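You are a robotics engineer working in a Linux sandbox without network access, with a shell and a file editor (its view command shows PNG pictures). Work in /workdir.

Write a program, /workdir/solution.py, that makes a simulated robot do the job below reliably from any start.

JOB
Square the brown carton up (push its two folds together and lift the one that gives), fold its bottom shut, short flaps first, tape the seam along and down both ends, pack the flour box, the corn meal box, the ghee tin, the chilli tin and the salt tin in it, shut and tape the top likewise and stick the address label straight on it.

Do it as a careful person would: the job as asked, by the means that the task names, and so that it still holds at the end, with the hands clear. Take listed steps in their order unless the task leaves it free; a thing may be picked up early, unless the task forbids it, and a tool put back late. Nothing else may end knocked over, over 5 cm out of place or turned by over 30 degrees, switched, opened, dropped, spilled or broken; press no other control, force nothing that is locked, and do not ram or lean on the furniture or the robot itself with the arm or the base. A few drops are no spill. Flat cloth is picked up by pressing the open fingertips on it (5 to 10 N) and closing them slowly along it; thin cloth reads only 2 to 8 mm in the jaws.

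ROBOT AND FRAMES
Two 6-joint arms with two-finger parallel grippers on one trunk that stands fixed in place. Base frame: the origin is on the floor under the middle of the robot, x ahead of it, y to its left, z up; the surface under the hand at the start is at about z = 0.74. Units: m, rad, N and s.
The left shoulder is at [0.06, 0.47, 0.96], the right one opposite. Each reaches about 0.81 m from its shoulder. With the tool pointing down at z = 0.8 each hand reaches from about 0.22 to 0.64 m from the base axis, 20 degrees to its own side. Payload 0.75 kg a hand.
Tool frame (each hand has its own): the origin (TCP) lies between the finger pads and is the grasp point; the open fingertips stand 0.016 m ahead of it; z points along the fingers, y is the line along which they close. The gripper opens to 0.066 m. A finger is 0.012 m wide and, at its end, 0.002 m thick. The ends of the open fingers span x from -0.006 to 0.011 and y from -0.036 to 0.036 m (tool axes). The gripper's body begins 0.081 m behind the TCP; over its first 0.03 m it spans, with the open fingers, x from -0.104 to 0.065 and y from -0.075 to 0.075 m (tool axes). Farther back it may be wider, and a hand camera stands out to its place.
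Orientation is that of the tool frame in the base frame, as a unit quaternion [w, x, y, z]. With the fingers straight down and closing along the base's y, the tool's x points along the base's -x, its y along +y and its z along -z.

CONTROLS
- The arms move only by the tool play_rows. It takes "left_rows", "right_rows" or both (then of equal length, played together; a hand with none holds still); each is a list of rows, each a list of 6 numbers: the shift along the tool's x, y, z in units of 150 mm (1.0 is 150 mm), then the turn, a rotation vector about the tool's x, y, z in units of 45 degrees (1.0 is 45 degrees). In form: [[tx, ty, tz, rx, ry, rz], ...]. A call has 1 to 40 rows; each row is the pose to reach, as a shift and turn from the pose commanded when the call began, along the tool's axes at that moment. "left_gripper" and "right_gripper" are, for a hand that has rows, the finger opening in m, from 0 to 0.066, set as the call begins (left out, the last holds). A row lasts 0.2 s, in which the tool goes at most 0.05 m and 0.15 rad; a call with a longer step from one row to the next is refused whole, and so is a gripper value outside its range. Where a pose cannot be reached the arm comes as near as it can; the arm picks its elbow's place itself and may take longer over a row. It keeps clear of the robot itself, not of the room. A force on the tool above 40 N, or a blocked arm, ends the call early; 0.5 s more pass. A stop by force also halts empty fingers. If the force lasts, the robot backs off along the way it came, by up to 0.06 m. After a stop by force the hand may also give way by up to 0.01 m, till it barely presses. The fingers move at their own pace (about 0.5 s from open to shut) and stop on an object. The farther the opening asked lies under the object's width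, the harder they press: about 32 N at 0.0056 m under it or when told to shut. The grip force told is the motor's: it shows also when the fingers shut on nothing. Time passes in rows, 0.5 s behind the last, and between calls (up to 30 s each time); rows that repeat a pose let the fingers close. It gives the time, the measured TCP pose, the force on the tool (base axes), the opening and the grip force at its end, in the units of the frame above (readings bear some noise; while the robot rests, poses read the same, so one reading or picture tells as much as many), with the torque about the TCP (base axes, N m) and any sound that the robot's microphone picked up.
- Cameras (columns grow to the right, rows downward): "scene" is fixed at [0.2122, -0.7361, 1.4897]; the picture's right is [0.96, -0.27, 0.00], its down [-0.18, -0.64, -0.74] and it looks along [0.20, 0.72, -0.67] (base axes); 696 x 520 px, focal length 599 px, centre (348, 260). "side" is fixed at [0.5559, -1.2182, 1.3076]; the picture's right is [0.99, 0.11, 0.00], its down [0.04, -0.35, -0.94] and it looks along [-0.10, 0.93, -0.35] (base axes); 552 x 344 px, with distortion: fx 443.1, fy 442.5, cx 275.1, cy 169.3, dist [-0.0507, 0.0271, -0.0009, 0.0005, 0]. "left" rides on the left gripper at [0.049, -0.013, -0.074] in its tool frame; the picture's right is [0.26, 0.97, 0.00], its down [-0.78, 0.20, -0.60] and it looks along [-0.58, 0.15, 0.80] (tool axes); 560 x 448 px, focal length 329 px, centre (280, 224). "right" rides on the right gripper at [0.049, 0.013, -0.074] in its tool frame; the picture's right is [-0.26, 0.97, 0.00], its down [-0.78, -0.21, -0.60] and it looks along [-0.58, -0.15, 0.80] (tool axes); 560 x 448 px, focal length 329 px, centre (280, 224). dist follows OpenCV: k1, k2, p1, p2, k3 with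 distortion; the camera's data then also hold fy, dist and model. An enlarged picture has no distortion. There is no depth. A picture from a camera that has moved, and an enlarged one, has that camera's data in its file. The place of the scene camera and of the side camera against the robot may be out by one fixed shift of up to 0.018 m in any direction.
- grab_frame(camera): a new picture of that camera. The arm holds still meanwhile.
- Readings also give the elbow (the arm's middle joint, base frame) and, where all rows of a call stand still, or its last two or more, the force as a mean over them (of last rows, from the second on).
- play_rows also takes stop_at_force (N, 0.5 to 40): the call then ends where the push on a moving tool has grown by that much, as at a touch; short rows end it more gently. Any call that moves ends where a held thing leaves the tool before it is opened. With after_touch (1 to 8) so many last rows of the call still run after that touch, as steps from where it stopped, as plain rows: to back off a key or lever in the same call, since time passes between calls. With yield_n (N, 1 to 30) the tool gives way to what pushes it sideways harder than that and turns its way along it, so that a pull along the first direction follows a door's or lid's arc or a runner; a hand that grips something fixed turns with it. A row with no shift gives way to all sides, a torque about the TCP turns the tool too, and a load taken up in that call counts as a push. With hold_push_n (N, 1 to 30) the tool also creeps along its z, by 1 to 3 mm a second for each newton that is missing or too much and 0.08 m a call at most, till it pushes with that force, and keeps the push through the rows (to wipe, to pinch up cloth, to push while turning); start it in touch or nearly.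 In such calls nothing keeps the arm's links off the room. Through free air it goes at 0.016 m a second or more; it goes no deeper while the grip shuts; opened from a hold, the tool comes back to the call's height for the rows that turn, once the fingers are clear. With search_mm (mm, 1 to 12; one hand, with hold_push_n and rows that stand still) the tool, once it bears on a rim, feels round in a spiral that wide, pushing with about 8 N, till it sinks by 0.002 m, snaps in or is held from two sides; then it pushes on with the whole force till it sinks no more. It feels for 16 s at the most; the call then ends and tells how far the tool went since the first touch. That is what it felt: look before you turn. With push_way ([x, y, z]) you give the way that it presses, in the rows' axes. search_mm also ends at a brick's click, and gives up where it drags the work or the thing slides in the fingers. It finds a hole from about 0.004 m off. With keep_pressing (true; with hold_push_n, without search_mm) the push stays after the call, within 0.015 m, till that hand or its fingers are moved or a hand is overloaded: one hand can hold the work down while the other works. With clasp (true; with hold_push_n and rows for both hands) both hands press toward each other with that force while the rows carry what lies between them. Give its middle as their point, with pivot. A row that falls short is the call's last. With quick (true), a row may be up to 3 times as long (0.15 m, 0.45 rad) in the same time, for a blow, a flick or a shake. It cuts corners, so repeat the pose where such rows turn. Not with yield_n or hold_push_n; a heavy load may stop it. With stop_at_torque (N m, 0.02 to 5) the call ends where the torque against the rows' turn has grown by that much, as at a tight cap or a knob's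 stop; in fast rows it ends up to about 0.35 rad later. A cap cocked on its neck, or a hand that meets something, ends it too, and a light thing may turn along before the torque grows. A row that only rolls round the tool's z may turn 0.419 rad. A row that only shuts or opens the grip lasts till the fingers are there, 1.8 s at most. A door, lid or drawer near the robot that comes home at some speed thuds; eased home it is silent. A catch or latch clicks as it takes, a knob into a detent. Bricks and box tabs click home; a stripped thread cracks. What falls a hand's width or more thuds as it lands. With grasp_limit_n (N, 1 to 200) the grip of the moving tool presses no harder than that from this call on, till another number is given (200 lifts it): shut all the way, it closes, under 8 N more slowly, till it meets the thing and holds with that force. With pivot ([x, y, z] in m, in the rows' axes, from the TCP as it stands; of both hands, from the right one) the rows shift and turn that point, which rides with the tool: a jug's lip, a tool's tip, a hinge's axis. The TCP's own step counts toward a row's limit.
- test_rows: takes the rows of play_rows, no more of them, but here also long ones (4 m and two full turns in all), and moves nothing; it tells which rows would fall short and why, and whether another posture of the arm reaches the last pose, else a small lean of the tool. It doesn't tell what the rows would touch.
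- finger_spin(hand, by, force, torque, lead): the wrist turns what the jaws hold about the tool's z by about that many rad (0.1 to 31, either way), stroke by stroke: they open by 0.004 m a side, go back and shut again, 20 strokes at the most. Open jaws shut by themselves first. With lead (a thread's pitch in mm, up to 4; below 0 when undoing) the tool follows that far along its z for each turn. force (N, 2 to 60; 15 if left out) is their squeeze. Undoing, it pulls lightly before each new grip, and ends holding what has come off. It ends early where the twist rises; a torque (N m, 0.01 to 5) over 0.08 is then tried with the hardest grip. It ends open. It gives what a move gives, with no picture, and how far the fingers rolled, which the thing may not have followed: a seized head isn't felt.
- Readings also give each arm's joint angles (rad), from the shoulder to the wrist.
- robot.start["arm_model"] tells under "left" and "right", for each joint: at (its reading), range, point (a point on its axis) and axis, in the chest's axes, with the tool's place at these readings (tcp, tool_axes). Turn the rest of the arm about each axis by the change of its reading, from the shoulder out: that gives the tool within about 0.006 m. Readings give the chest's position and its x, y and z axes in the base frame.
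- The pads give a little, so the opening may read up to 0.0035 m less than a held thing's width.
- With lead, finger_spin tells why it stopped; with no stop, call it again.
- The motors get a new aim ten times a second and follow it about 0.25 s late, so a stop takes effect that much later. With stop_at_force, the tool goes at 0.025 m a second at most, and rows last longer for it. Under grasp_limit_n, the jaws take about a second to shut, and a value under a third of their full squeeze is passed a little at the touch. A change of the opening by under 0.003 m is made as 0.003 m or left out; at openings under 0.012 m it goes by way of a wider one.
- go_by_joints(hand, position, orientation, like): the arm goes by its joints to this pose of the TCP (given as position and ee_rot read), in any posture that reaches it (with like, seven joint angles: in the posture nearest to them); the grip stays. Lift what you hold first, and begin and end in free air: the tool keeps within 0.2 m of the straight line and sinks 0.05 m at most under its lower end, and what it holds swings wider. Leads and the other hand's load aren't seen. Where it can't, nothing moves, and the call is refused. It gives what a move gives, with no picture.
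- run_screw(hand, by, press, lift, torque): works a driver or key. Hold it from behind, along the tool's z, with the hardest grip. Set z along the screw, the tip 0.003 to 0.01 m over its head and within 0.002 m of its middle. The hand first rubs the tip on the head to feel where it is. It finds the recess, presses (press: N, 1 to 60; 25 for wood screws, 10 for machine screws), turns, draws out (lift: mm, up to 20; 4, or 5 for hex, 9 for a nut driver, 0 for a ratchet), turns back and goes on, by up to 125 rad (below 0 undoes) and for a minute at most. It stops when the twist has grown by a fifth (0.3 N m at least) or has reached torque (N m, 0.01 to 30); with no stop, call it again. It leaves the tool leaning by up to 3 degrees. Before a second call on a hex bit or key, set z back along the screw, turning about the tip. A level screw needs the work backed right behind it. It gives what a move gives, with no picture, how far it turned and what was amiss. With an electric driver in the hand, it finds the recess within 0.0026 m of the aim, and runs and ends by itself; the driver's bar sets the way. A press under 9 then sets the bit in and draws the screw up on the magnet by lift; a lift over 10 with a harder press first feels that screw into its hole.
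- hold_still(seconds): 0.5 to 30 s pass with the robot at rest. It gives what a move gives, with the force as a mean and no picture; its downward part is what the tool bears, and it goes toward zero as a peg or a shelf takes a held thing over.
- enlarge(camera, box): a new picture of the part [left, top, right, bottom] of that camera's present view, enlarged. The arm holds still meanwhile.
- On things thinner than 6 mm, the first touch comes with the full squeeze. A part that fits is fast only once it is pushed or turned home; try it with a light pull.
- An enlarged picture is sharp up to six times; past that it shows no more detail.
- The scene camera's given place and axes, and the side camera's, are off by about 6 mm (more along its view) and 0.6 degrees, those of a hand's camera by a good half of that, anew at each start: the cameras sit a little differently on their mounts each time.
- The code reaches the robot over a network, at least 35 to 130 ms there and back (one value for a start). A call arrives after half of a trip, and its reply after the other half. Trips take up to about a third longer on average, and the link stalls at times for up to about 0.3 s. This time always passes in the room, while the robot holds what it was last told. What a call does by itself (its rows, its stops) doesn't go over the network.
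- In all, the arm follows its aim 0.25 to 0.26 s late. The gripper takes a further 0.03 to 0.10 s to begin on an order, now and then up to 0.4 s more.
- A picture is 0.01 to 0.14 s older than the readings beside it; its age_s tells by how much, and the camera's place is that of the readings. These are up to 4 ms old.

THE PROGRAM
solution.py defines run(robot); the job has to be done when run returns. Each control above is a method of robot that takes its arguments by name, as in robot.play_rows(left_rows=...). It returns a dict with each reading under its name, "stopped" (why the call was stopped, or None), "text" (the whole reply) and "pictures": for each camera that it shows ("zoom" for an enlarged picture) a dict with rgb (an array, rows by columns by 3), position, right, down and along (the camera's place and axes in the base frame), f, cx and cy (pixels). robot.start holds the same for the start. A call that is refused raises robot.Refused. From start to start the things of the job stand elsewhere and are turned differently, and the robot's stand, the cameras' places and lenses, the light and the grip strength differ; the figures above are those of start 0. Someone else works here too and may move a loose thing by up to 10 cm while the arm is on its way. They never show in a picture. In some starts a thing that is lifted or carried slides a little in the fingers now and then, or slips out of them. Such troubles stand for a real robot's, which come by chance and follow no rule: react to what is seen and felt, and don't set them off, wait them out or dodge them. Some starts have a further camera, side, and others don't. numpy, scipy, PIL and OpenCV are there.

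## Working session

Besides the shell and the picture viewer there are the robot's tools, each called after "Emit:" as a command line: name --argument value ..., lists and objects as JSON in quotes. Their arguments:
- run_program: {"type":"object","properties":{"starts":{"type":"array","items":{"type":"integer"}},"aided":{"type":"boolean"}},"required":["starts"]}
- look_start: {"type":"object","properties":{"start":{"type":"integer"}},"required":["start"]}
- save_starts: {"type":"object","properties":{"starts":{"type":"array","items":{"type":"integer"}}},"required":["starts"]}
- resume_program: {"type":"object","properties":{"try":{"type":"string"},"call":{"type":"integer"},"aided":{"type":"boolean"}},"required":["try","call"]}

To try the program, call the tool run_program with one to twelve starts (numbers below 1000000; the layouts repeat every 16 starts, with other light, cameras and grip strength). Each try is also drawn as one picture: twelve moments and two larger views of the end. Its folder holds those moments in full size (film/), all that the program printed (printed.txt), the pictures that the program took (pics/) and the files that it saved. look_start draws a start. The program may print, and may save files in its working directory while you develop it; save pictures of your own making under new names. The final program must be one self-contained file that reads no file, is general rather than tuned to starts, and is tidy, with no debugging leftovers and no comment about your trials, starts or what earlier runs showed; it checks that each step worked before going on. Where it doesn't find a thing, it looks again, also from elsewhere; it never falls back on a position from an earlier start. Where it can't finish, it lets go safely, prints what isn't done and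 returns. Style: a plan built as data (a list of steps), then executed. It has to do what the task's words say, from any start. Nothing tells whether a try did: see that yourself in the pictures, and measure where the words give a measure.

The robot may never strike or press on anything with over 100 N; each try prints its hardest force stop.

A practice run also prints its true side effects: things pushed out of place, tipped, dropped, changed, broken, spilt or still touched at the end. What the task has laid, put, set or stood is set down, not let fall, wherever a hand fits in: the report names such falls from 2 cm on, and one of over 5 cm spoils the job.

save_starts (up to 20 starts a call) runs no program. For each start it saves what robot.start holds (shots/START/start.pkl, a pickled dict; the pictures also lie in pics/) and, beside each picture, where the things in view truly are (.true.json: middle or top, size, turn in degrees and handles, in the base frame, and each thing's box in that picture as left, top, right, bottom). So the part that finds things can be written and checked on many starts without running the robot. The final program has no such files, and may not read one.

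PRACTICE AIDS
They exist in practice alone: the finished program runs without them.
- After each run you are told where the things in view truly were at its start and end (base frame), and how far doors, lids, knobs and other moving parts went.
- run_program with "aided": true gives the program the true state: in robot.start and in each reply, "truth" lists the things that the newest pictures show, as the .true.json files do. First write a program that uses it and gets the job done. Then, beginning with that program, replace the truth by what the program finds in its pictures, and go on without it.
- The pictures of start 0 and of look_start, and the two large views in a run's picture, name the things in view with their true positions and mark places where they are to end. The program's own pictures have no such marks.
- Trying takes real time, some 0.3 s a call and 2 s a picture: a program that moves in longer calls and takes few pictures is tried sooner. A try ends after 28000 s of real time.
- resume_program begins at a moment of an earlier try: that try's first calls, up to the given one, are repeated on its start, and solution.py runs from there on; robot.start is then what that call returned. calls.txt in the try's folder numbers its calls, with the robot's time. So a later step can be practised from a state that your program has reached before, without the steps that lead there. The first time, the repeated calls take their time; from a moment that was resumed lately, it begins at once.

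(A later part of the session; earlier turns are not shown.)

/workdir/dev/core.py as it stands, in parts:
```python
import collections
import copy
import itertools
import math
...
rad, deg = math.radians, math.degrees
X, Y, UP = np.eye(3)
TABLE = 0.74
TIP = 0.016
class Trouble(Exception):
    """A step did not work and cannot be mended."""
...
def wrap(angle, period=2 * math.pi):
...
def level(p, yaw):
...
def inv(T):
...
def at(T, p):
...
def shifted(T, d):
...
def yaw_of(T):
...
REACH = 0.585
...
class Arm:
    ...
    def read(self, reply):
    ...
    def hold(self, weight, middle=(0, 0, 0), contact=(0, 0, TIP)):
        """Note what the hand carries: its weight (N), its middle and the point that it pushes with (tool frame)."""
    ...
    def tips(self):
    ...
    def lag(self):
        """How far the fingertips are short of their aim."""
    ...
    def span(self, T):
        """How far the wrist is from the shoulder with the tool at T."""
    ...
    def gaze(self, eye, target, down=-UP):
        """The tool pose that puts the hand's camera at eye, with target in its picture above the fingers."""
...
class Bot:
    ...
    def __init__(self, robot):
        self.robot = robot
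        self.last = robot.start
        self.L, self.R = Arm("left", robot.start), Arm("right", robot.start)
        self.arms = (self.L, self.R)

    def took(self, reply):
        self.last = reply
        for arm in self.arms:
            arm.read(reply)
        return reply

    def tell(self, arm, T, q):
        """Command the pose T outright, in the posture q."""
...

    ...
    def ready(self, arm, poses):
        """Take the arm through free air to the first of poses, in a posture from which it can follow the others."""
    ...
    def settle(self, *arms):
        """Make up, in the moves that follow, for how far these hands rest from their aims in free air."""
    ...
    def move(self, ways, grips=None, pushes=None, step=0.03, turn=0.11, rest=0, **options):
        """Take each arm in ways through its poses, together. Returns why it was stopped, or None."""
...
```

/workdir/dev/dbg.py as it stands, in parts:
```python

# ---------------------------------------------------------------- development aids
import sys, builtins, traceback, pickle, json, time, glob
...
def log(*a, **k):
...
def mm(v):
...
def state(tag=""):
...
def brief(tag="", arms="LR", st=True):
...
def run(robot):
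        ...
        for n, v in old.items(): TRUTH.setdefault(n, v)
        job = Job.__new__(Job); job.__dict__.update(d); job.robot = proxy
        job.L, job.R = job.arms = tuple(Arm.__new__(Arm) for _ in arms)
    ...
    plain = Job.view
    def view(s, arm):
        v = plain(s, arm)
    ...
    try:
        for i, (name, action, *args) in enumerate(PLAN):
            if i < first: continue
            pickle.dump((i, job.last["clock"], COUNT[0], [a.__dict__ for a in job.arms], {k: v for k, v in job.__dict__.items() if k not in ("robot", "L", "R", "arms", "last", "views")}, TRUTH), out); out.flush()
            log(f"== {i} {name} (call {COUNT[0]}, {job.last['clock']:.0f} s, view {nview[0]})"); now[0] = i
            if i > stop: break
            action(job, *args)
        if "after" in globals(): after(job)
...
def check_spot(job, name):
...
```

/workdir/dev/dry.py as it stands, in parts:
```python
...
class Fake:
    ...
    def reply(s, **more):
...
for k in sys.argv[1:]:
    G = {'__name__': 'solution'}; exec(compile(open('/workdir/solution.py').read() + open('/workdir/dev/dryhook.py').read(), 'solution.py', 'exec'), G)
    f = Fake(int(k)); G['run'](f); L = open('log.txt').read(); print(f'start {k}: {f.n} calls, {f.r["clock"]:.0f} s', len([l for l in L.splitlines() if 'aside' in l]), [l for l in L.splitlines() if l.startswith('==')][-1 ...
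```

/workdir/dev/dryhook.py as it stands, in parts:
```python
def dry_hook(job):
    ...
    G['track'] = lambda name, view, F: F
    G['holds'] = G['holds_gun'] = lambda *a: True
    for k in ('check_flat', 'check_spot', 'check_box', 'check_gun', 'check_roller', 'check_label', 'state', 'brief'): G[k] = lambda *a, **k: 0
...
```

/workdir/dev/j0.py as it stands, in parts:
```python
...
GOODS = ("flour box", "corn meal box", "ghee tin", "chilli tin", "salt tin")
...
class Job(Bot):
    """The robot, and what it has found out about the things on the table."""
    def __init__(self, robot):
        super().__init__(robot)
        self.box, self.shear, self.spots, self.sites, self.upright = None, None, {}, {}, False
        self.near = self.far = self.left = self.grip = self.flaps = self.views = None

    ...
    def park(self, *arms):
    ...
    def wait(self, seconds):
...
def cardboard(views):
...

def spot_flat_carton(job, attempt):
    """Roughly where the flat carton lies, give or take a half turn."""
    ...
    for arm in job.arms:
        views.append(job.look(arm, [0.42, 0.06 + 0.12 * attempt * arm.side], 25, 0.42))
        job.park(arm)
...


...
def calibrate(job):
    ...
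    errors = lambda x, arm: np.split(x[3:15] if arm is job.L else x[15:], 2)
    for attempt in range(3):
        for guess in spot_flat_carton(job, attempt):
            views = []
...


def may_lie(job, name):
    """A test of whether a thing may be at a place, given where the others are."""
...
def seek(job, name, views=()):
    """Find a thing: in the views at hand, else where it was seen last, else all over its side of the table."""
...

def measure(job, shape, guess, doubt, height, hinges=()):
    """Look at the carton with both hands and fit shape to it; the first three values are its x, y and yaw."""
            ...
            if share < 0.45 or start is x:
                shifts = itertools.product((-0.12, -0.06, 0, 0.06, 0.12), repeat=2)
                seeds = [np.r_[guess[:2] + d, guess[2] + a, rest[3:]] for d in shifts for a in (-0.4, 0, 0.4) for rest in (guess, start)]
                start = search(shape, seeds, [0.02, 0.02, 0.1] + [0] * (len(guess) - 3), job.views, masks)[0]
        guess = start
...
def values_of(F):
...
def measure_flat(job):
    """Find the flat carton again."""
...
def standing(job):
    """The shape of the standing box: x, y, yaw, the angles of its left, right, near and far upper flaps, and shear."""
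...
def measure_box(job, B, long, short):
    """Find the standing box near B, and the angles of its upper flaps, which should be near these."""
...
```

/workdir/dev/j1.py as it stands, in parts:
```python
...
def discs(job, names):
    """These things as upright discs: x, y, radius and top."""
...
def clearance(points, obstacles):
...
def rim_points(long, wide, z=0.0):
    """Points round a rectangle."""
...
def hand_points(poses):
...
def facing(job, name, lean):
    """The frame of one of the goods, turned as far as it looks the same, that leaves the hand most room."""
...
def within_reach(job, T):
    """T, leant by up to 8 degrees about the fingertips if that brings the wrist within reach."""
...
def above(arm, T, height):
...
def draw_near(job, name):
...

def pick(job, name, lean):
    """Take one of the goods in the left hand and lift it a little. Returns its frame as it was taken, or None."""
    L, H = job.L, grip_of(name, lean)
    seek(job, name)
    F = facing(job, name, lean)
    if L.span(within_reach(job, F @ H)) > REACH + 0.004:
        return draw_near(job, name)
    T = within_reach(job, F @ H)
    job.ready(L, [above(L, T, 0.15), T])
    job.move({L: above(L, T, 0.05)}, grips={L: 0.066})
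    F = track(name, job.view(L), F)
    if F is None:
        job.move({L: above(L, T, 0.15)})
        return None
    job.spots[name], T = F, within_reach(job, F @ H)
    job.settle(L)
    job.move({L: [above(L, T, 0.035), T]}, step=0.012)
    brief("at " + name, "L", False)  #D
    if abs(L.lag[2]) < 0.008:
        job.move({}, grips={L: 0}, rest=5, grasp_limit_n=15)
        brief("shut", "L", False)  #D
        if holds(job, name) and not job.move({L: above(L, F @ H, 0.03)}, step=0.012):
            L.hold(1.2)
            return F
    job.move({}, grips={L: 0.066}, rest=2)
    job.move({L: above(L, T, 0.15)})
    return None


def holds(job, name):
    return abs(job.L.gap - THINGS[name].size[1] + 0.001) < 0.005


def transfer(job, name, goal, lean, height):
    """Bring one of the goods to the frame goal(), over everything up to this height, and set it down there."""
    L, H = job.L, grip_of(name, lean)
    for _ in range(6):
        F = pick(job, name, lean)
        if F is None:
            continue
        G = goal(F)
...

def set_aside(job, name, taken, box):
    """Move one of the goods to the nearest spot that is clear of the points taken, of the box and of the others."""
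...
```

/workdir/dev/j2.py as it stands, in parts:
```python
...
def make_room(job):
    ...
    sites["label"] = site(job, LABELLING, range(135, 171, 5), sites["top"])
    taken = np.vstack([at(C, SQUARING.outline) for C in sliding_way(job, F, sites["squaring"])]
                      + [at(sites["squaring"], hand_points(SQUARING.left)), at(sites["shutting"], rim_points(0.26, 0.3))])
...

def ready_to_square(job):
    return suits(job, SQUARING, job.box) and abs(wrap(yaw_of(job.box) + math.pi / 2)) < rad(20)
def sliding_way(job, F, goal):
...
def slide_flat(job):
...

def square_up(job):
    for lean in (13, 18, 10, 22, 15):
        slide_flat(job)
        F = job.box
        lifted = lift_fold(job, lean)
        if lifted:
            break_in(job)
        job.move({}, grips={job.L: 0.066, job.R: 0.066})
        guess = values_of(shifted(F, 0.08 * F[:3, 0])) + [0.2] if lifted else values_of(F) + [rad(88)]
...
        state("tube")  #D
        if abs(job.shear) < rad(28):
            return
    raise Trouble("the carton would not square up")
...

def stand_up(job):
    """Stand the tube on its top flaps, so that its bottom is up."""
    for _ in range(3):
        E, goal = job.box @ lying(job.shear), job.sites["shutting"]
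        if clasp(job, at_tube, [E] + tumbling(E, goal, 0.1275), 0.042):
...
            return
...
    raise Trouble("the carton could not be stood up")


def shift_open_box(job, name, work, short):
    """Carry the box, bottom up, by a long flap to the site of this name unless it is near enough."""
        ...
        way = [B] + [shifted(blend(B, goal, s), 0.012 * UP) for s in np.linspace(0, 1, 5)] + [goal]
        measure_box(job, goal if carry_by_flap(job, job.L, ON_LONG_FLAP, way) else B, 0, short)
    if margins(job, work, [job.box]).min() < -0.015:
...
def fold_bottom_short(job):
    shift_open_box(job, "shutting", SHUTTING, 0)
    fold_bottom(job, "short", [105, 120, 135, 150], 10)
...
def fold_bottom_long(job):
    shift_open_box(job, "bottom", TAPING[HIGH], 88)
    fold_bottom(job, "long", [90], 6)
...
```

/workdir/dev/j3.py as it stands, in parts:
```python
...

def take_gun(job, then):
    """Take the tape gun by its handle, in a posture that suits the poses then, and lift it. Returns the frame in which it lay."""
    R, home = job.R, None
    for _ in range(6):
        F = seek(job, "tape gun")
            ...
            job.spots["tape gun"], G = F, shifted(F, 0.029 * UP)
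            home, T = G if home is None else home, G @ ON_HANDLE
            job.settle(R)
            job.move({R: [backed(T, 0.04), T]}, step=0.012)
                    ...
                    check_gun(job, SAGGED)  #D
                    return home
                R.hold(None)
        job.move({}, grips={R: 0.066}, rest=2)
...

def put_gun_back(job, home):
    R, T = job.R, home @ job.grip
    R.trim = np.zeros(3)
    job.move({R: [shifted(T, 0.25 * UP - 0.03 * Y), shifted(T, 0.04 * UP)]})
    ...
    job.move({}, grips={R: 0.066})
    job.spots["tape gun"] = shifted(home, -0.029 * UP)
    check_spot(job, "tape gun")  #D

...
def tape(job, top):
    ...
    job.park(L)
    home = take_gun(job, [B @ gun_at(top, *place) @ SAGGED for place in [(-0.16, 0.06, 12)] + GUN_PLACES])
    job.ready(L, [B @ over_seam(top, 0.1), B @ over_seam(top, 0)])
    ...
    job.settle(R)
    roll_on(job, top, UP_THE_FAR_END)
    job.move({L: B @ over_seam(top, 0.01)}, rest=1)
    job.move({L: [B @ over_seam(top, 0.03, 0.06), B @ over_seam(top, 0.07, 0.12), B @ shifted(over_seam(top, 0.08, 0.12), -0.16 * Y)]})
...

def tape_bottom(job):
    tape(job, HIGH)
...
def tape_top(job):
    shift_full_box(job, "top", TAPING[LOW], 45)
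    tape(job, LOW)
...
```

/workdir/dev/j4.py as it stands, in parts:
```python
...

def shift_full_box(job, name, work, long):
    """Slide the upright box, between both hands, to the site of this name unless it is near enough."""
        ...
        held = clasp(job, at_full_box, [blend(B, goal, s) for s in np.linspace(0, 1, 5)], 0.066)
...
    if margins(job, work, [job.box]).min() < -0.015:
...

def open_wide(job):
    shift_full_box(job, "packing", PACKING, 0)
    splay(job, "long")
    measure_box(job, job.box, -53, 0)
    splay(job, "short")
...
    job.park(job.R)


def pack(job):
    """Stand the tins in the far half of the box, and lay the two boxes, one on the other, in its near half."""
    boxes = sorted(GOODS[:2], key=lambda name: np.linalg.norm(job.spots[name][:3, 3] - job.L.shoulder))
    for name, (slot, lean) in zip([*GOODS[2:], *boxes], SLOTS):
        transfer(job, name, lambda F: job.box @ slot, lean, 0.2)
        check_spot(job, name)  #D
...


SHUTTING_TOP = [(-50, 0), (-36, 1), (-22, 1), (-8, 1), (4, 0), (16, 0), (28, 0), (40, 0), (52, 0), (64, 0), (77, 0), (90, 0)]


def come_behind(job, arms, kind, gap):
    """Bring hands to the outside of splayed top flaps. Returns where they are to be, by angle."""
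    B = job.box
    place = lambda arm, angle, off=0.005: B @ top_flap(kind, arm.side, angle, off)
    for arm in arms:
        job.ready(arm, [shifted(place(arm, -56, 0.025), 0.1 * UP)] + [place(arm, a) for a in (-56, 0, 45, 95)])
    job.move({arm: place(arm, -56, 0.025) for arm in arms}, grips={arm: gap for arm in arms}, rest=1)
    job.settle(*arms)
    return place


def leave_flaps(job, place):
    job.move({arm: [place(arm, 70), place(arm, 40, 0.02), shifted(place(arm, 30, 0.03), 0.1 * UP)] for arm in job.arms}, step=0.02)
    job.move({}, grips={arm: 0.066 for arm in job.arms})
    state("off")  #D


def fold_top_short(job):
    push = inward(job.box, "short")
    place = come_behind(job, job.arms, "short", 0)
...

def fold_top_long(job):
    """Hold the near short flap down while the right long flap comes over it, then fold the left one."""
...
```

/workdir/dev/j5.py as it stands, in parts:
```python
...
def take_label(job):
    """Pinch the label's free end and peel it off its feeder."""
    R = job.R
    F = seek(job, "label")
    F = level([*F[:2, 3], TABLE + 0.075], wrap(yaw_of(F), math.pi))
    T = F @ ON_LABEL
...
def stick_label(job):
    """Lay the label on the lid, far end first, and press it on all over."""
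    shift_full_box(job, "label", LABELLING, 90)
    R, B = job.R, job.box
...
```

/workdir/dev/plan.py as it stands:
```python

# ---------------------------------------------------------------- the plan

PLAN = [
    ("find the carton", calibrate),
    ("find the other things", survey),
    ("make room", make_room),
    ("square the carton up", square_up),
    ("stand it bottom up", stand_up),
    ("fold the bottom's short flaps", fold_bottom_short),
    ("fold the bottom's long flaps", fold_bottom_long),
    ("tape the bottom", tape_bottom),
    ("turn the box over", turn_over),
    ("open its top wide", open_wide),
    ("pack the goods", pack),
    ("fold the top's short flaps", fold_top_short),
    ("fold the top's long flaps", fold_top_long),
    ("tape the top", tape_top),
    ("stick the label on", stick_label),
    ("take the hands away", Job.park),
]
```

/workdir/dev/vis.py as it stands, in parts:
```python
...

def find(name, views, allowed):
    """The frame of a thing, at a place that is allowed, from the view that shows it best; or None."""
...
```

View /tmp/m.png

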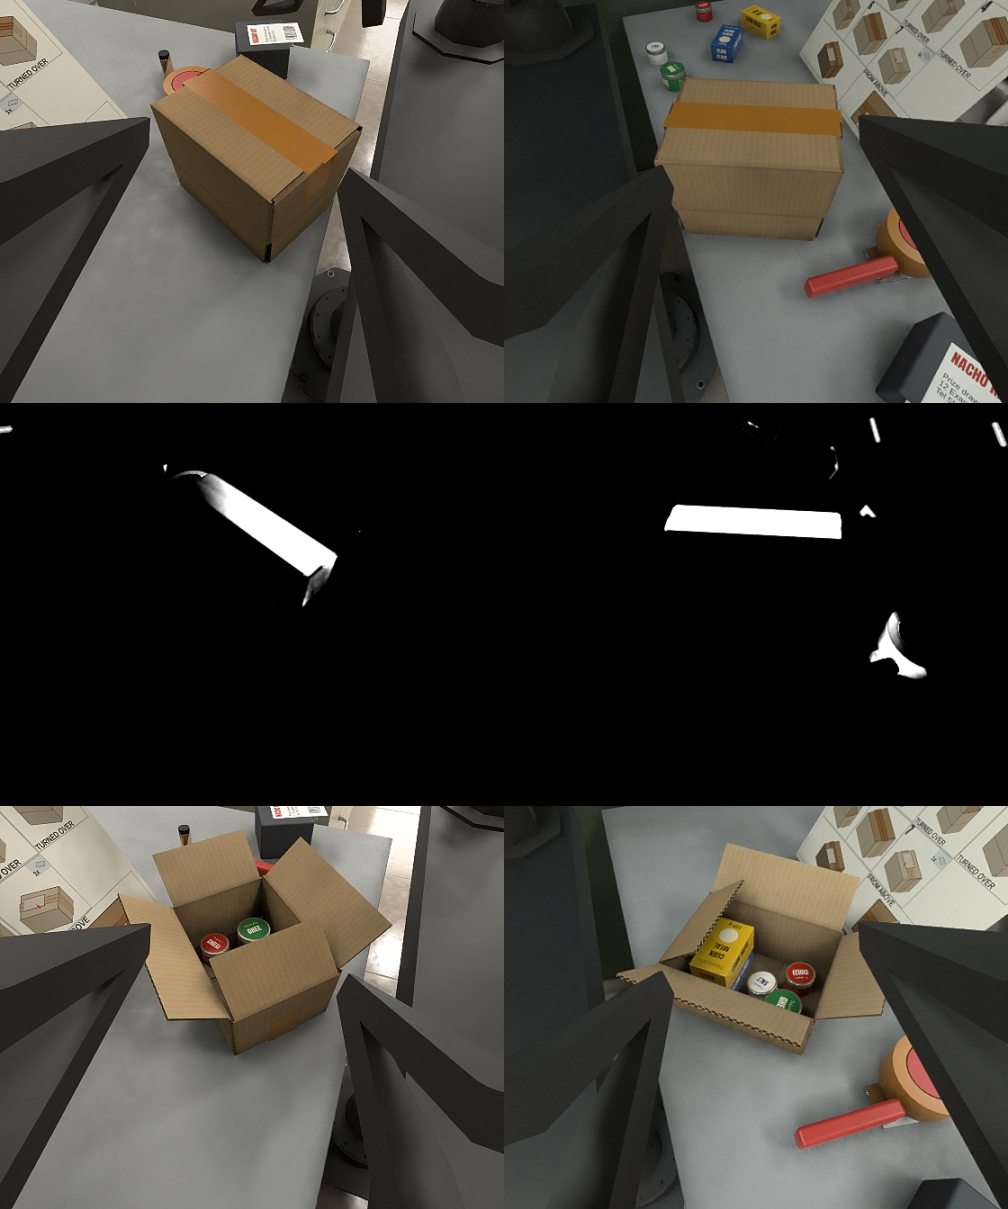

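```bash
cd /workdir/dev && cat > ed.py <<'EOF'
def sub(f, a, b, n=1):
    s=open(f).read(); assert a in s, (f, a); open(f,'w').write(s.replace(a,b) if n==0 else s.replace(a,b,n))
def cut(f, a, b, new):
    s=open(f).read(); i=s.index(a); j=s.index(b,i) if b else len(s); open(f,'w').write(s[:i]+new+s[j:])
EOF
python3 - <<'EOF'
exec(open('ed.py').read())
# sounds
sub('core.py','''        self.last = robot.start
''','''        self.last, self.sounds = robot.start, ""
''')
sub('core.py','''        self.last = reply
        for arm''','''        self.last = reply
        self.sounds += str(reply.get("heard") or "") + " "
        for arm''')
sub('core.py','''    def tell(self''','''    def listen(self):
        """What has been heard since the last time."""
        sounds, self.sounds = self.sounds, ""
        return sounds

    def tell(self''')
# goods
cut('j1.py','def pick(','def set_aside','''def pick(job, name, lean):
    """Take one of the goods in the left hand. Returns its frame as it was taken and the tool's pose in that, or None."""
    L, H = job.L, grip_of(name, lean)
    seek(job, name)
    F = facing(job, name, lean)
    if L.span(within_reach(job, F @ H)) > REACH + 0.004:
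        return draw_near(job, name)
    T = within_reach(job, F @ H)
    job.ready(L, [above(L, T, 0.15), T])
    job.move({L: above(L, T, 0.05)}, grips={L: 0.066})
    F = track(name, job.view(L), F)
    if F is None:
        job.move({L: above(L, T, 0.15)})
        return None
    job.spots[name], T = F, within_reach(job, F @ H)
    job.settle(L)
    job.move({L: [above(L, T, 0.035), T]}, step=0.012)
    brief("at " + name, "L", False)  #D
    if abs(L.lag[2]) < 0.008:
        job.move({}, grips={L: 0}, rest=5, grasp_limit_n=15)
        brief("shut", "L", False)  #D
        if holds(job, name):
            return F, shifted(inv(F) @ T, -(L.lag @ F[:3, :3]) * [1, 0, 1])
    job.move({}, grips={L: 0.066}, rest=2)
    job.move({L: above(L, T, 0.15)})
    return None


def holds(job, name):
    return abs(job.L.gap - THINGS[name].size[1] + 0.001) < 0.005


def set_down(job, name, goal, H, height):
    """Lower what the left hand holds at H from this height to the frame goal(), and let go there. Returns whether it could."""
    L = job.L
    for _ in range(3):
        for _ in range(2):
            G = goal()
            T, rise = within_reach(job, G @ H), TABLE + height - G[2, 3]
            job.ready(L, [above(L, T, rise), T])
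            if not holds(job, name):
                return False
        job.settle(L)
        job.move({L: shifted(T, 0.006 * UP)}, step=0.012)
        job.move({L: T}, pushes={L: -2.5 * UP}, step=0.008, rest=1)
        brief("down " + name, "L")  #D
        if not holds(job, name):
            return False
        if L.tips[2] < at(T, [0, 0, TIP])[2] + 0.02:
            L.hold(None)
            job.move({L: L.T}, grips={L: min(L.gap + 0.01, 0.066)}, rest=2)
            job.move({L: above(L, T, 0.05)}, step=0.015)
            job.move({L: above(L, T, max(rise, 0.12))})
            job.spots[name] = G
            return True
        job.move({L: above(L, T, rise)}, step=0.02)
    return False


def transfer(job, name, goal, lean, height):
    """Bring one of the goods to the frame goal(its present frame), over everything up to this height."""
    L = job.L
    for _ in range(6):
        F, H = pick(job, name, lean) or (None, None)
        if F is None:
            continue
        L.hold(1.2)
        job.move({L: above(L, F @ H, 0.03)}, step=0.012)
        if holds(job, name):
            job.move({L: above(L, F @ H, height)}, step=0.02)
        if holds(job, name) and set_down(job, name, lambda: goal(F), H, height):
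            return
        if holds(job, name):
            set_down(job, name, lambda: F, H, height)
        L.hold(None)
        job.move({L: above(L, L.aim, max(TABLE + 0.2 - L.tips[2], 0.0))}, grips={L: 0.066})
    raise Trouble(f"the {name} could not be picked up and carried")


''')
cut('j4.py','def open_wide','SHUTTING_TOP','''def open_wide(job):
    shift_full_box(job, "packing", PACKING)
    if job.flaps[:2].max() > -35:
        splay(job, "long")
        measure_box(job, job.box, -53, job.flaps[2:].mean())
    if job.flaps[2:].max() > -35:
        splay(job, "short")
        measure_box(job, job.box, -53, -53)


def watch_box(job):
    """Post the right hand to watch the box. Returns a function that tells the box's frame from a new picture."""
    R, B, flaps = job.R, job.box, [*np.radians(job.flaps), 0]
    shape = placed(standing(job)([0, 0, 0] + flaps) - TABLE * UP)
    job.ready(R, [R.gaze(np.array([max(B[0, 3] - 0.08, 0.25), B[1, 3] - 0.33, TABLE + 0.4]), B[:3, 3] + 0.08 * UP)])

    def seen(guess):
        views = [job.view(R)]
        masks = cardboard(views)
        for start in (lambda: guess, lambda: search(shape, around(guess), [0.02, 0.02, 0.1], views, masks)[0]):
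            x, share, n = fit(shape, start(), [0.03, 0.03, 0.15], views, masks, (16, 12, 8, 6, 5, 5))
            log("      watch", mm(x[:2]), round(deg(x[2]), 1), round(share, 2), n)  #D
            if share > 0.6 and n > 40:
                return x
        return guess

    first = last = seen(np.array(values_of(B)))

    def frame():
        nonlocal last
        last = seen(last)
        x = values_of(B) + last - first
        job.box = level([*x[:2], TABLE], x[2])
        return job.box

    return frame


def pack(job):
    """Stand the tins in the far half of the box, and lay the two boxes, one on the other, in its near half."""
    box = watch_box(job)
    boxes = sorted(GOODS[:2], key=lambda name: np.linalg.norm(job.spots[name][:3, 3] - job.L.shoulder))
    for name, (slot, lean) in zip([*GOODS[2:], *boxes], SLOTS):
        transfer(job, name, lambda F: box() @ slot, lean, 0.2)
        check_spot(job, name)  #D
        if shows(name, job.view(job.L), job.spots[name]):
            job.packed.add(name)
    measure_box(job, job.box, -53, -53)


''')
sub('vis.py','def find(name','''def shows(name, view, F):
    """Whether a good part of the place where a thing should be seen has its colour."""
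    thing = THINGS[name]
    where = (view.cover([at(F, solid) for solid in thing.solids])[0] > 0) & (view.hidden == 0)
    log("      shows", name, round(float(view.colour(thing.colour)[where].mean()), 2), where.sum(), "view", view.n)  #D
    return where.sum() > 50 and view.colour(thing.colour)[where].mean() > 0.2


def find(name''')
sub('j0.py','''                shifts = itertools.product((-0.12, -0.06, 0, 0.06, 0.12), repeat=2)
                seeds = [np.r_[guess[:2] + d, guess[2] + a, rest[3:]] for d in shifts for a in (-0.4, 0, 0.4) for rest in (guess, start)]
''','''                seeds = [np.r_[place, rest[3:]] for place in around(guess) for rest in (guess, start)]
''')
sub('j0.py','def measure(job','''def around(guess):
    """Values of x, y and yaw round those of guess."""
    return [np.r_[guess[:2] + d, guess[2] + a] for d in itertools.product((-0.12, -0.06, 0, 0.06, 0.12), repeat=2) for a in (-0.4, 0, 0.4)]


def measure(job''')
cut('j0.py','        self.box, self.shear','    def view(','''        self.box = self.shear = self.flaps = self.views = None
        self.near = self.far = self.left = None
        self.grip = self.gun_home = None
        self.spots, self.sites, self.packed = {}, {}, set()
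        self.upright = self.anchored = False

''')
sub('j4.py','def shift_full_box(job, name, work, long):','def shift_full_box(job, name, work):')
sub('j4.py','measure_box(job, goal if held else B, long, 90 if long else 0)','measure_box(job, goal if held else B, job.flaps[:2].mean(), job.flaps[2:].mean())')
sub('j3.py','TAPING[LOW], 45)','TAPING[LOW])')
sub('j5.py','LABELLING, 90)','LABELLING)')
sub('j2.py','def shift_open_box(job, name, work, short):','def shift_open_box(job, name, work):')
sub('j2.py','else B, 0, short)','else B, 0, job.flaps[2:].mean())')
sub('j2.py','SHUTTING, 0)','SHUTTING)')
sub('j2.py','TAPING[HIGH], 88)','TAPING[HIGH])')
sub('j2.py','''    shift_open_box(job, "bottom", TAPING[HIGH])
''','''    if abs(job.flaps[0]) < 15:
        shift_open_box(job, "bottom", TAPING[HIGH])
''')
# top long flaps, each only if needed
cut('j4.py','def fold_top_long',None,'''def hold_short_flaps(job):
    """Press both short flaps down with the left hand. Returns its way off them."""
    L, B = job.L, job.box
    press = lambda s, z: B @ presser(yaw_of(B), s, z)
    job.ready(L, [press(-0.046, 0.12), press(-0.046, 0.04), press(-0.046, -0.02)])
    job.move({L: press(-0.046, 0.052)}, grips={L: 0})
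    job.settle(L)
    for s, z, force in ((-0.046, 0.025, 2), (-0.046, 0.01, 5), (-0.048, -0.004, 7), (-0.05, -0.01, 9)):
        job.move({L: press(s, z)}, pushes={L: -force * UP}, step=0.01)
    brief("presser", "L")  #D
    return [shifted(press(-0.05, 0.02), -0.005 * B[:3, 1]), shifted(press(-0.05, 0.12), -0.04 * B[:3, 1])]


def fold_top_long(job):
    """Hold the short flaps down while the right long flap comes over them, then fold the left one."""
    L, R, B = job.L, job.R, job.box
    push = inward(B, "long")
    job.ready(R, [B @ shifted(top_flap("long", -1, -56, 0.025), 0.1 * UP)])
    way_off = hold_short_flaps(job) if job.flaps[:2].max() < 0 else [L.aim]
    place = come_behind(job, [R], "long", 0.04)
    force = follow(job, [R], SHUTTING_TOP[:5] + [(14, 0), (24, 0), (33, 0), (42, 0)], place, push)
    job.move({L: way_off}, step=0.015)
    follow(job, [R], SHUTTING_TOP[8:], place, push, force)
    job.move({}, pushes={R: -12 * UP})
    come_behind(job, [L], "long", 0.04)
    follow(job, [L], SHUTTING_TOP + [(90, 0)], place, push)
    job.wait(10)
    leave_flaps(job, place)
    measure_box(job, B, 45, 90)
''')
# tape
sub('j3.py','''Returns the frame in which it lay."""
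    R, home = job.R, None
''','''"""
    R = job.R
''')
sub('j3.py',' and lift it. """',' and lift it."""')
sub('j3.py','''            home, T = G if home is None else home, G @ ON_HANDLE
''','''            job.gun_home, T = G if job.gun_home is None else job.gun_home, G @ ON_HANDLE
''')
sub('j3.py','                    return home\n','                    return\n')
sub('j3.py','''def put_gun_back(job, home):
    R, T = job.R, home @ job.grip
''','''def put_gun_back(job):
    R, T = job.R, job.gun_home @ job.grip
''')
sub('j3.py','''    job.spots["tape gun"] = shifted(home, -0.029 * UP)
''','''    job.spots["tape gun"], job.gun_home = shifted(job.gun_home, -0.029 * UP), None
''')
sub('j3.py','    home = take_gun(','    take_gun(')
sub('j3.py','put_gun_back(job, home)','put_gun_back(job)')
sub('j3.py','''    roll_on(job, top, UP_THE_FAR_END)
''','''    job.listen()
    roll_on(job, top, UP_THE_FAR_END[:4])
    job.anchored = "rip" in job.listen().split("snap")[-1]
    roll_on(job, top, UP_THE_FAR_END[4:])
''')
sub('j3.py','def tape_bottom','''def strip_shows(job, points, normal):
    """The share of these points of the box at which the last pictures show tape, redder than the board to either side."""
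    seen = np.zeros(len(points), bool)
    for view in job.views:
        if (at(inv(job.box), view.camera[:3, 3]) - points[0]) @ normal > 0.05:
            left, middle, right = (view.sample(view.warm, view.pixels(at(job.box, points + aside * Y))) for aside in (-0.052, 0, 0.052))
            seen |= middle > np.maximum(left, right) + 0.1
    return seen.mean()


def taped(job):
    """Whether the tape was heard to take at the far end, and is seen on the seam and down the near end."""
    top = LOW if job.upright else HIGH
    seam = [strip_shows(job, np.linspace([-0.095, y, top], [0.095, y, top], 20), UP) for y in (-0.008, 0.008)]
    end = strip_shows(job, np.linspace([0.1086, 0, top - 0.01], [0.1086, 0, top - 0.03], 8), X)
    log("   taped?", job.anchored, seam, end, job.flaps.round())  #D
    return job.anchored and min(seam) > 0.8 and end > 0.6 and job.flaps[:2].min() > 75


def tape_bottom''')
open('plan.py','w').write('''

# ---------------------------------------------------------------- the plan

def flaps(long=(-90, 120), short=(-90, 120)):
    """A check that the upper flaps, as last measured, lie within these ranges of angles."""
    return lambda job: all(low < angle < high for angle, (low, high) in zip(job.flaps, (long, long, short, short)))


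def let_go(job):
    """Put the tape gun back, take the hands off whatever they touch, and park them."""
    if job.gun_home is not None and holds_gun(job):
        job.move({job.R: shifted(job.R.aim, max(TABLE + 0.3 - job.R.tips[2], 0) * UP)}, step=0.02)
        put_gun_back(job)
    for arm in job.arms:
        arm.hold(None)
        job.move({arm: arm.aim}, grips={arm: min(arm.gap + 0.015, 0.066)}, rest=2)
        job.move({arm: above(arm, arm.aim, max(TABLE + 0.28 - arm.tips[2], 0))}, step=0.02)
    job.park()


Step = collections.namedtuple("Step", "name act worked tries")
PLAN = [
    Step("find the carton", calibrate, lambda job: job.box is not None, 3),
    Step("find the other things", survey, lambda job: len(job.spots) == len(THINGS), 1),
    Step("make room", make_room, lambda job: not in_the_way(job), 2),
    Step("square the carton up", square_up, lambda job: abs(job.shear) < rad(28), 5),
    Step("stand it bottom up", stand_up, lambda job: job.flaps is not None, 3),
    Step("fold the bottom's short flaps", fold_bottom_short, flaps(short=(50, 120)), 3),
    Step("fold the bottom's long flaps", fold_bottom_long, flaps(long=(30, 100), short=(50, 120)), 3),
    Step("tape the bottom", tape_bottom, taped, 3),
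    Step("turn the box over", turn_over, lambda job: job.upright, 1),
    Step("open its top wide", open_wide, flaps(long=(-90, -30), short=(-90, -30)), 3),
    Step("pack the goods", pack, lambda job: len(job.packed) == len(GOODS), 1),
    Step("fold the top's short flaps", fold_top_short, flaps(short=(20, 120)), 3),
    Step("fold the top's long flaps", fold_top_long, flaps(long=(25, 100), short=(20, 120)), 3),
    Step("tape the top", tape_top, taped, 3),
    Step("stick the label on", stick_label, labelled, 1),
]


def carry_out(job, step):
    for attempt in range(step.tries):
        job.attempt = attempt
        step.act(job)
        if step.worked(job):
            return
        log("   CHECK FAILED", step.name)  #D
    raise Trouble("it did not come out right")


def run(robot):
    job, to_do = Job(robot), list(PLAN)
    try:
        while to_do:
            carry_out(job, to_do[0])
            to_do.pop(0)
        job.park()
    except (Trouble, robot.Refused) as trouble:
        with contextlib.suppress(Trouble, robot.Refused):
            let_go(job)
        print(f"Stopped: {trouble}. Not done: {'; '.join(step.name for step in to_do) or 'park the hands'}.")
''')
sub('core.py','import collections\n','import collections\nimport contextlib\n')
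sub('j0.py','        self.upright = self.anchored = False\n','        self.upright = self.anchored = False\n        self.attempt = 0\n')
# calibrate: one attempt a call
s=open('j0.py').read()
a=s.index('    for attempt in range(3):\n        for guess in spot_flat'); b=s.index('def may_lie')
body=s[a:b].split('\n')
new=[l[4:] for l in body[1:] if l.startswith('        ')]
new='\n'.join(new).replace('spot_flat_carton(job, attempt)','spot_flat_carton(job)').replace('            return\n','').replace('\n            return','')
s=s[:a]+new+'\n\n\n'+s[b:]
s=s.replace('def spot_flat_carton(job, attempt):','def spot_flat_carton(job):').replace('0.12 * attempt * arm.side','0.12 * job.attempt * arm.side')
open('j0.py','w').write(s)
cut('j2.py','    taken = np.vstack','def ready_to_square','''    in_the_way_now = in_the_way(job)
    for name in in_the_way_now:
        taken, box = room_needed(job)
        set_aside(job, name, taken[taken[:, 2] < TABLE + 0.06], box)
    if in_the_way_now:
        measure_flat(job)


def room_needed(job):
    """Points that the carton and the left hand will take up in squaring it, and the rim of the open box in packing it."""
    sites = job.sites
    return (np.vstack([at(C, SQUARING.outline) for C in sliding_way(job, job.box, sites["squaring"])]
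                      + [at(sites["squaring"], hand_points(SQUARING.left)), at(sites["shutting"], rim_points(0.26, 0.3))]),
            at(sites["packing"], rim_points(0.33, 0.27)))


def in_the_way(job, margin=0.015):
    """The goods that stand too near the room needed, from left to right."""
    taken, box = room_needed(job)
    return [name for name in sorted(GOODS, key=lambda name: -job.spots[name][1, 3])
            if clearance(taken, discs(job, [name])) < margin or np.linalg.norm(box - job.spots[name][:3, 3], axis=1).min() < 0.075 + margin]


''')
sub('j2.py','in_the_way_now','names',0)
sub('plan.py','not in_the_way(job)','not in_the_way(job, -0.01)')
cut('j2.py','def square_up','# ------','''def square_up(job):
    slide_flat(job)
    F = job.box
    lifted = lift_fold(job, (13, 18, 10, 22, 15)[job.attempt])
    if lifted:
        break_in(job)
    job.move({}, grips={job.L: 0.066, job.R: 0.066})
    guess = values_of(shifted(F, 0.08 * F[:3, 0])) + [0.2] if lifted else values_of(F) + [rad(88)]
    job.shear = measure(job, tube, guess, [0.03, 0.03, 0.15, 0.4], 0.15 * lifted, [3])[3]
    state("tube")  #D


''')
cut('j2.py','def stand_up','def shift_open_box','''def stand_up(job):
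    """Stand the tube on its top flaps, so that its bottom is up."""
    E, goal = job.box @ lying(job.shear), job.sites["shutting"]
    if clasp(job, at_tube, [E] + tumbling(E, goal, 0.1275), 0.042):
        measure_box(job, goal, 0, 0)
    else:
        job.shear = measure(job, tube, values_of(job.box) + [job.shear], [0.03, 0.03, 0.15, 0.4], 0.15, [3])[3]


''')
open('j5.py','a').write('''

def labelled(job):
    """Whether the last pictures show the label lying on the lid, along the seam."""
    views = [seen_as("label", view)[0] for view in job.views]
    masks = [ramp(-view.warm, -0.3, -0.15) for view in views]
    B, shape = job.box, placed([slab([0, 0, LOW], [0.114, 0.076, 0.0004])])
    x, share, n = fit(shape, values_of(shifted(B, LABEL_ASIDE * B[:3, 1])), [0.02, 0.02, 0.2], views, masks, (14, 10, 7, 5, 4))
    log("   labelled?", mm(at(inv(B), [*x[:2], TABLE])), round(deg(wrap(x[2] - yaw_of(B))), 1), round(share, 2), n)  #D
    return share > 0.45 and abs(wrap(x[2] - yaw_of(B))) < rad(10)
''')
sub('dbg.py','for i, (name, action, *args) in enumerate(PLAN):','for i, step in enumerate(PLAN + [Step("park", Job.park, lambda job: True, 1)]):')
sub('dbg.py','{i} {name} (call','{i} {step.name} (call')
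sub('dbg.py','action(job, *args)','carry_out(job, step)')
sub('dbg.py','job = Job.__new__(Job); job.__dict__.update(d);','job = Job.__new__(Job); job.sounds, job.packed, job.gun_home, job.flaps = "", set(), None, None; job.__dict__.update(d);')
sub('dryhook.py',"G['holds'] = ","G['swing'] = lambda score, x, hinges: x; G['coverage'] = lambda *a: 0; G['PLAN'] = [s._replace(worked=lambda job: True) if 'tape' in s.name or 'label' in s.name else s for s in PLAN]\n    G['shows'] = G['holds'] = ")
EOF
sed -n '/^def calibrate/,/^def may_lie/p' j0.py; ./b; python3 dry.py 8
```

```text
def calibrate(job):
    """Find the flat carton, and from many views of it by how much the joints' readings and the cameras are out."""
    job.park()
    job.move({}, grips={job.L: 0.066, job.R: 0.066})
    errors = lambda x, arm: np.split(x[3:15] if arm is job.L else x[15:], 2)
    for guess in spot_flat_carton(job):
        views = []
        for arm in job.arms:
            for T in varied_looks(arm, np.array([*guess[:2], TABLE])):
                job.ready(arm, [T])
                views.append(job.view(arm))
            job.park(arm)
        masks, cameras = cardboard(views), lambda x: [view.placed(*errors(x, view.arm)) for view in views]
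        x, share, n = max((fit(placed(FLAT), np.r_[guess - [0, 0, half], np.zeros(24)], [0.05, 0.05, 0.2] + 2 * ARM_DOUBT, views, masks,
                               (60, 45, 32, 24, 16, 12, 8, 6, 4, 4, 4), cameras) for half in (0, math.pi)), key=lambda f: f[1])
        log("   calibrated", x[:3], round(share, 2), n, mm(x[3:15]), mm(x[15:]))  #D
        if share > 0.7:
            for arm in job.arms:
                arm.calibrate(*errors(x, arm))
            for view, camera in zip(views, cameras(x)):
                view.camera = camera
            job.box = level([*x[:2], TABLE], x[2])
            check_flat(job)  #D
            job.near = -table_edge(views, -X, (-0.46, -0.15), (-0.4, 0.6), -PLATFORM)
            job.far = max(job.near + 0.36, at(job.box, FLAT)[..., 0].max())


def may_lie(job, name):
start 8: 468 calls, 1102 s 0 == 15 park (call 466, 1094 s, 
```

```bash
cd /workdir/dev; ls -la; wc -l *.py; cat b
```

```text
total 216
drwxr-xr-x 3 agent agent  4096 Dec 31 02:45 .
drwxr-xr-x 8 agent agent  4096 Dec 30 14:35 ..
-rwxr-xr-x 1 agent agent   211 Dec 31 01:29 b
-rw-r--r-- 1 agent agent  2215 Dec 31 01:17 c1.py
-rw-r--r-- 1 agent agent 16560 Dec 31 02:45 core.py
-rw-r--r-- 1 agent agent  8173 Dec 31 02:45 dbg.py
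-rw-r--r-- 1 agent agent  3001 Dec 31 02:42 dry.py
-rw-r--r-- 1 agent agent  1844 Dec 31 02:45 dryhook.py
-rw-r--r-- 1 agent agent   259 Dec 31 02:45 ed.py
-rw-r--r-- 1 agent agent  9078 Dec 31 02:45 j0.py
-rw-r--r-- 1 agent agent  9789 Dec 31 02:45 j1.py
-rw-r--r-- 1 agent agent 13137 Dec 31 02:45 j2.py
-rw-r--r-- 1 agent agent  6489 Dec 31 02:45 j3.py
-rw-r--r-- 1 agent agent  7289 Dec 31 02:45 j4.py
-rw-r--r-- 1 agent agent  2749 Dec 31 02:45 j5.py
-rwxr-xr-x 1 agent agent   209 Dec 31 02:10 lg
-rwxr-xr-x 1 agent agent   105 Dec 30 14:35 mk.sh
-rwxr-xr-x 1 agent agent  1462 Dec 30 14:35 mont.py
-rw-r--r-- 1 agent agent   522 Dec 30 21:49 off.py
drwxr-xr-x 2 agent agent  4096 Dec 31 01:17 old
-rw-r--r-- 1 agent agent  1397 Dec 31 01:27 p1.py
-rw-r--r-- 1 agent agent  2773 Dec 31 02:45 plan.py
-rw-r--r-- 1 agent agent  8844 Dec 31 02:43 poses.py
-rw-r--r-- 1 agent agent   956 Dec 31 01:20 recal.py
-rw-r--r-- 1 agent agent  1373 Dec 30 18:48 topv.py
-rw-r--r-- 1 agent agent  1822 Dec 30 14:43 ut.py
-rw-r--r-- 1 agent agent   766 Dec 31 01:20 v1.py
-rw-r--r-- 1 agent agent   766 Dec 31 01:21 v2.py
-rw-r--r-- 1 agent agent   607 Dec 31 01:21 v3.py
-rw-r--r-- 1 agent agent  1020 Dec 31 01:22 v4.py
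-rw-r--r-- 1 agent agent   350 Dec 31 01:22 v5.py
-rw-r--r-- 1 agent agent   153 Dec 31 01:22 v6.py
-rw-r--r-- 1 agent agent 16793 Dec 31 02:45 vis.py
-rw-r--r-- 1 agent agent  2634 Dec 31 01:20 vt.py
    41 c1.py
   401 core.py
   134 dbg.py
    39 dry.py
    23 dryhook.py
     4 ed.py
   193 j0.py
   212 j1.py
   266 j2.py
   138 j3.py
   158 j4.py
    60 j5.py
    31 mont.py
    14 off.py
    17 p1.py
    62 plan.py
   176 poses.py
    17 recal.py
    22 topv.py
    28 ut.py
    11 v1.py
    17 v2.py
     8 v3.py
    17 v4.py
     7 v5.py
     3 v6.py
   304 vis.py
    38 vt.py
  2441 total
#!/bin/bash
# b [extra python lines]: builds the development solution
cd /workdir/dev; printf '%s\n' "$@" > /tmp/extra.py
./mk.sh core.py vis.py j0.py j1.py poses.py $(ls j[2-9].py) plan.py dbg.py /tmp/extra.py
```

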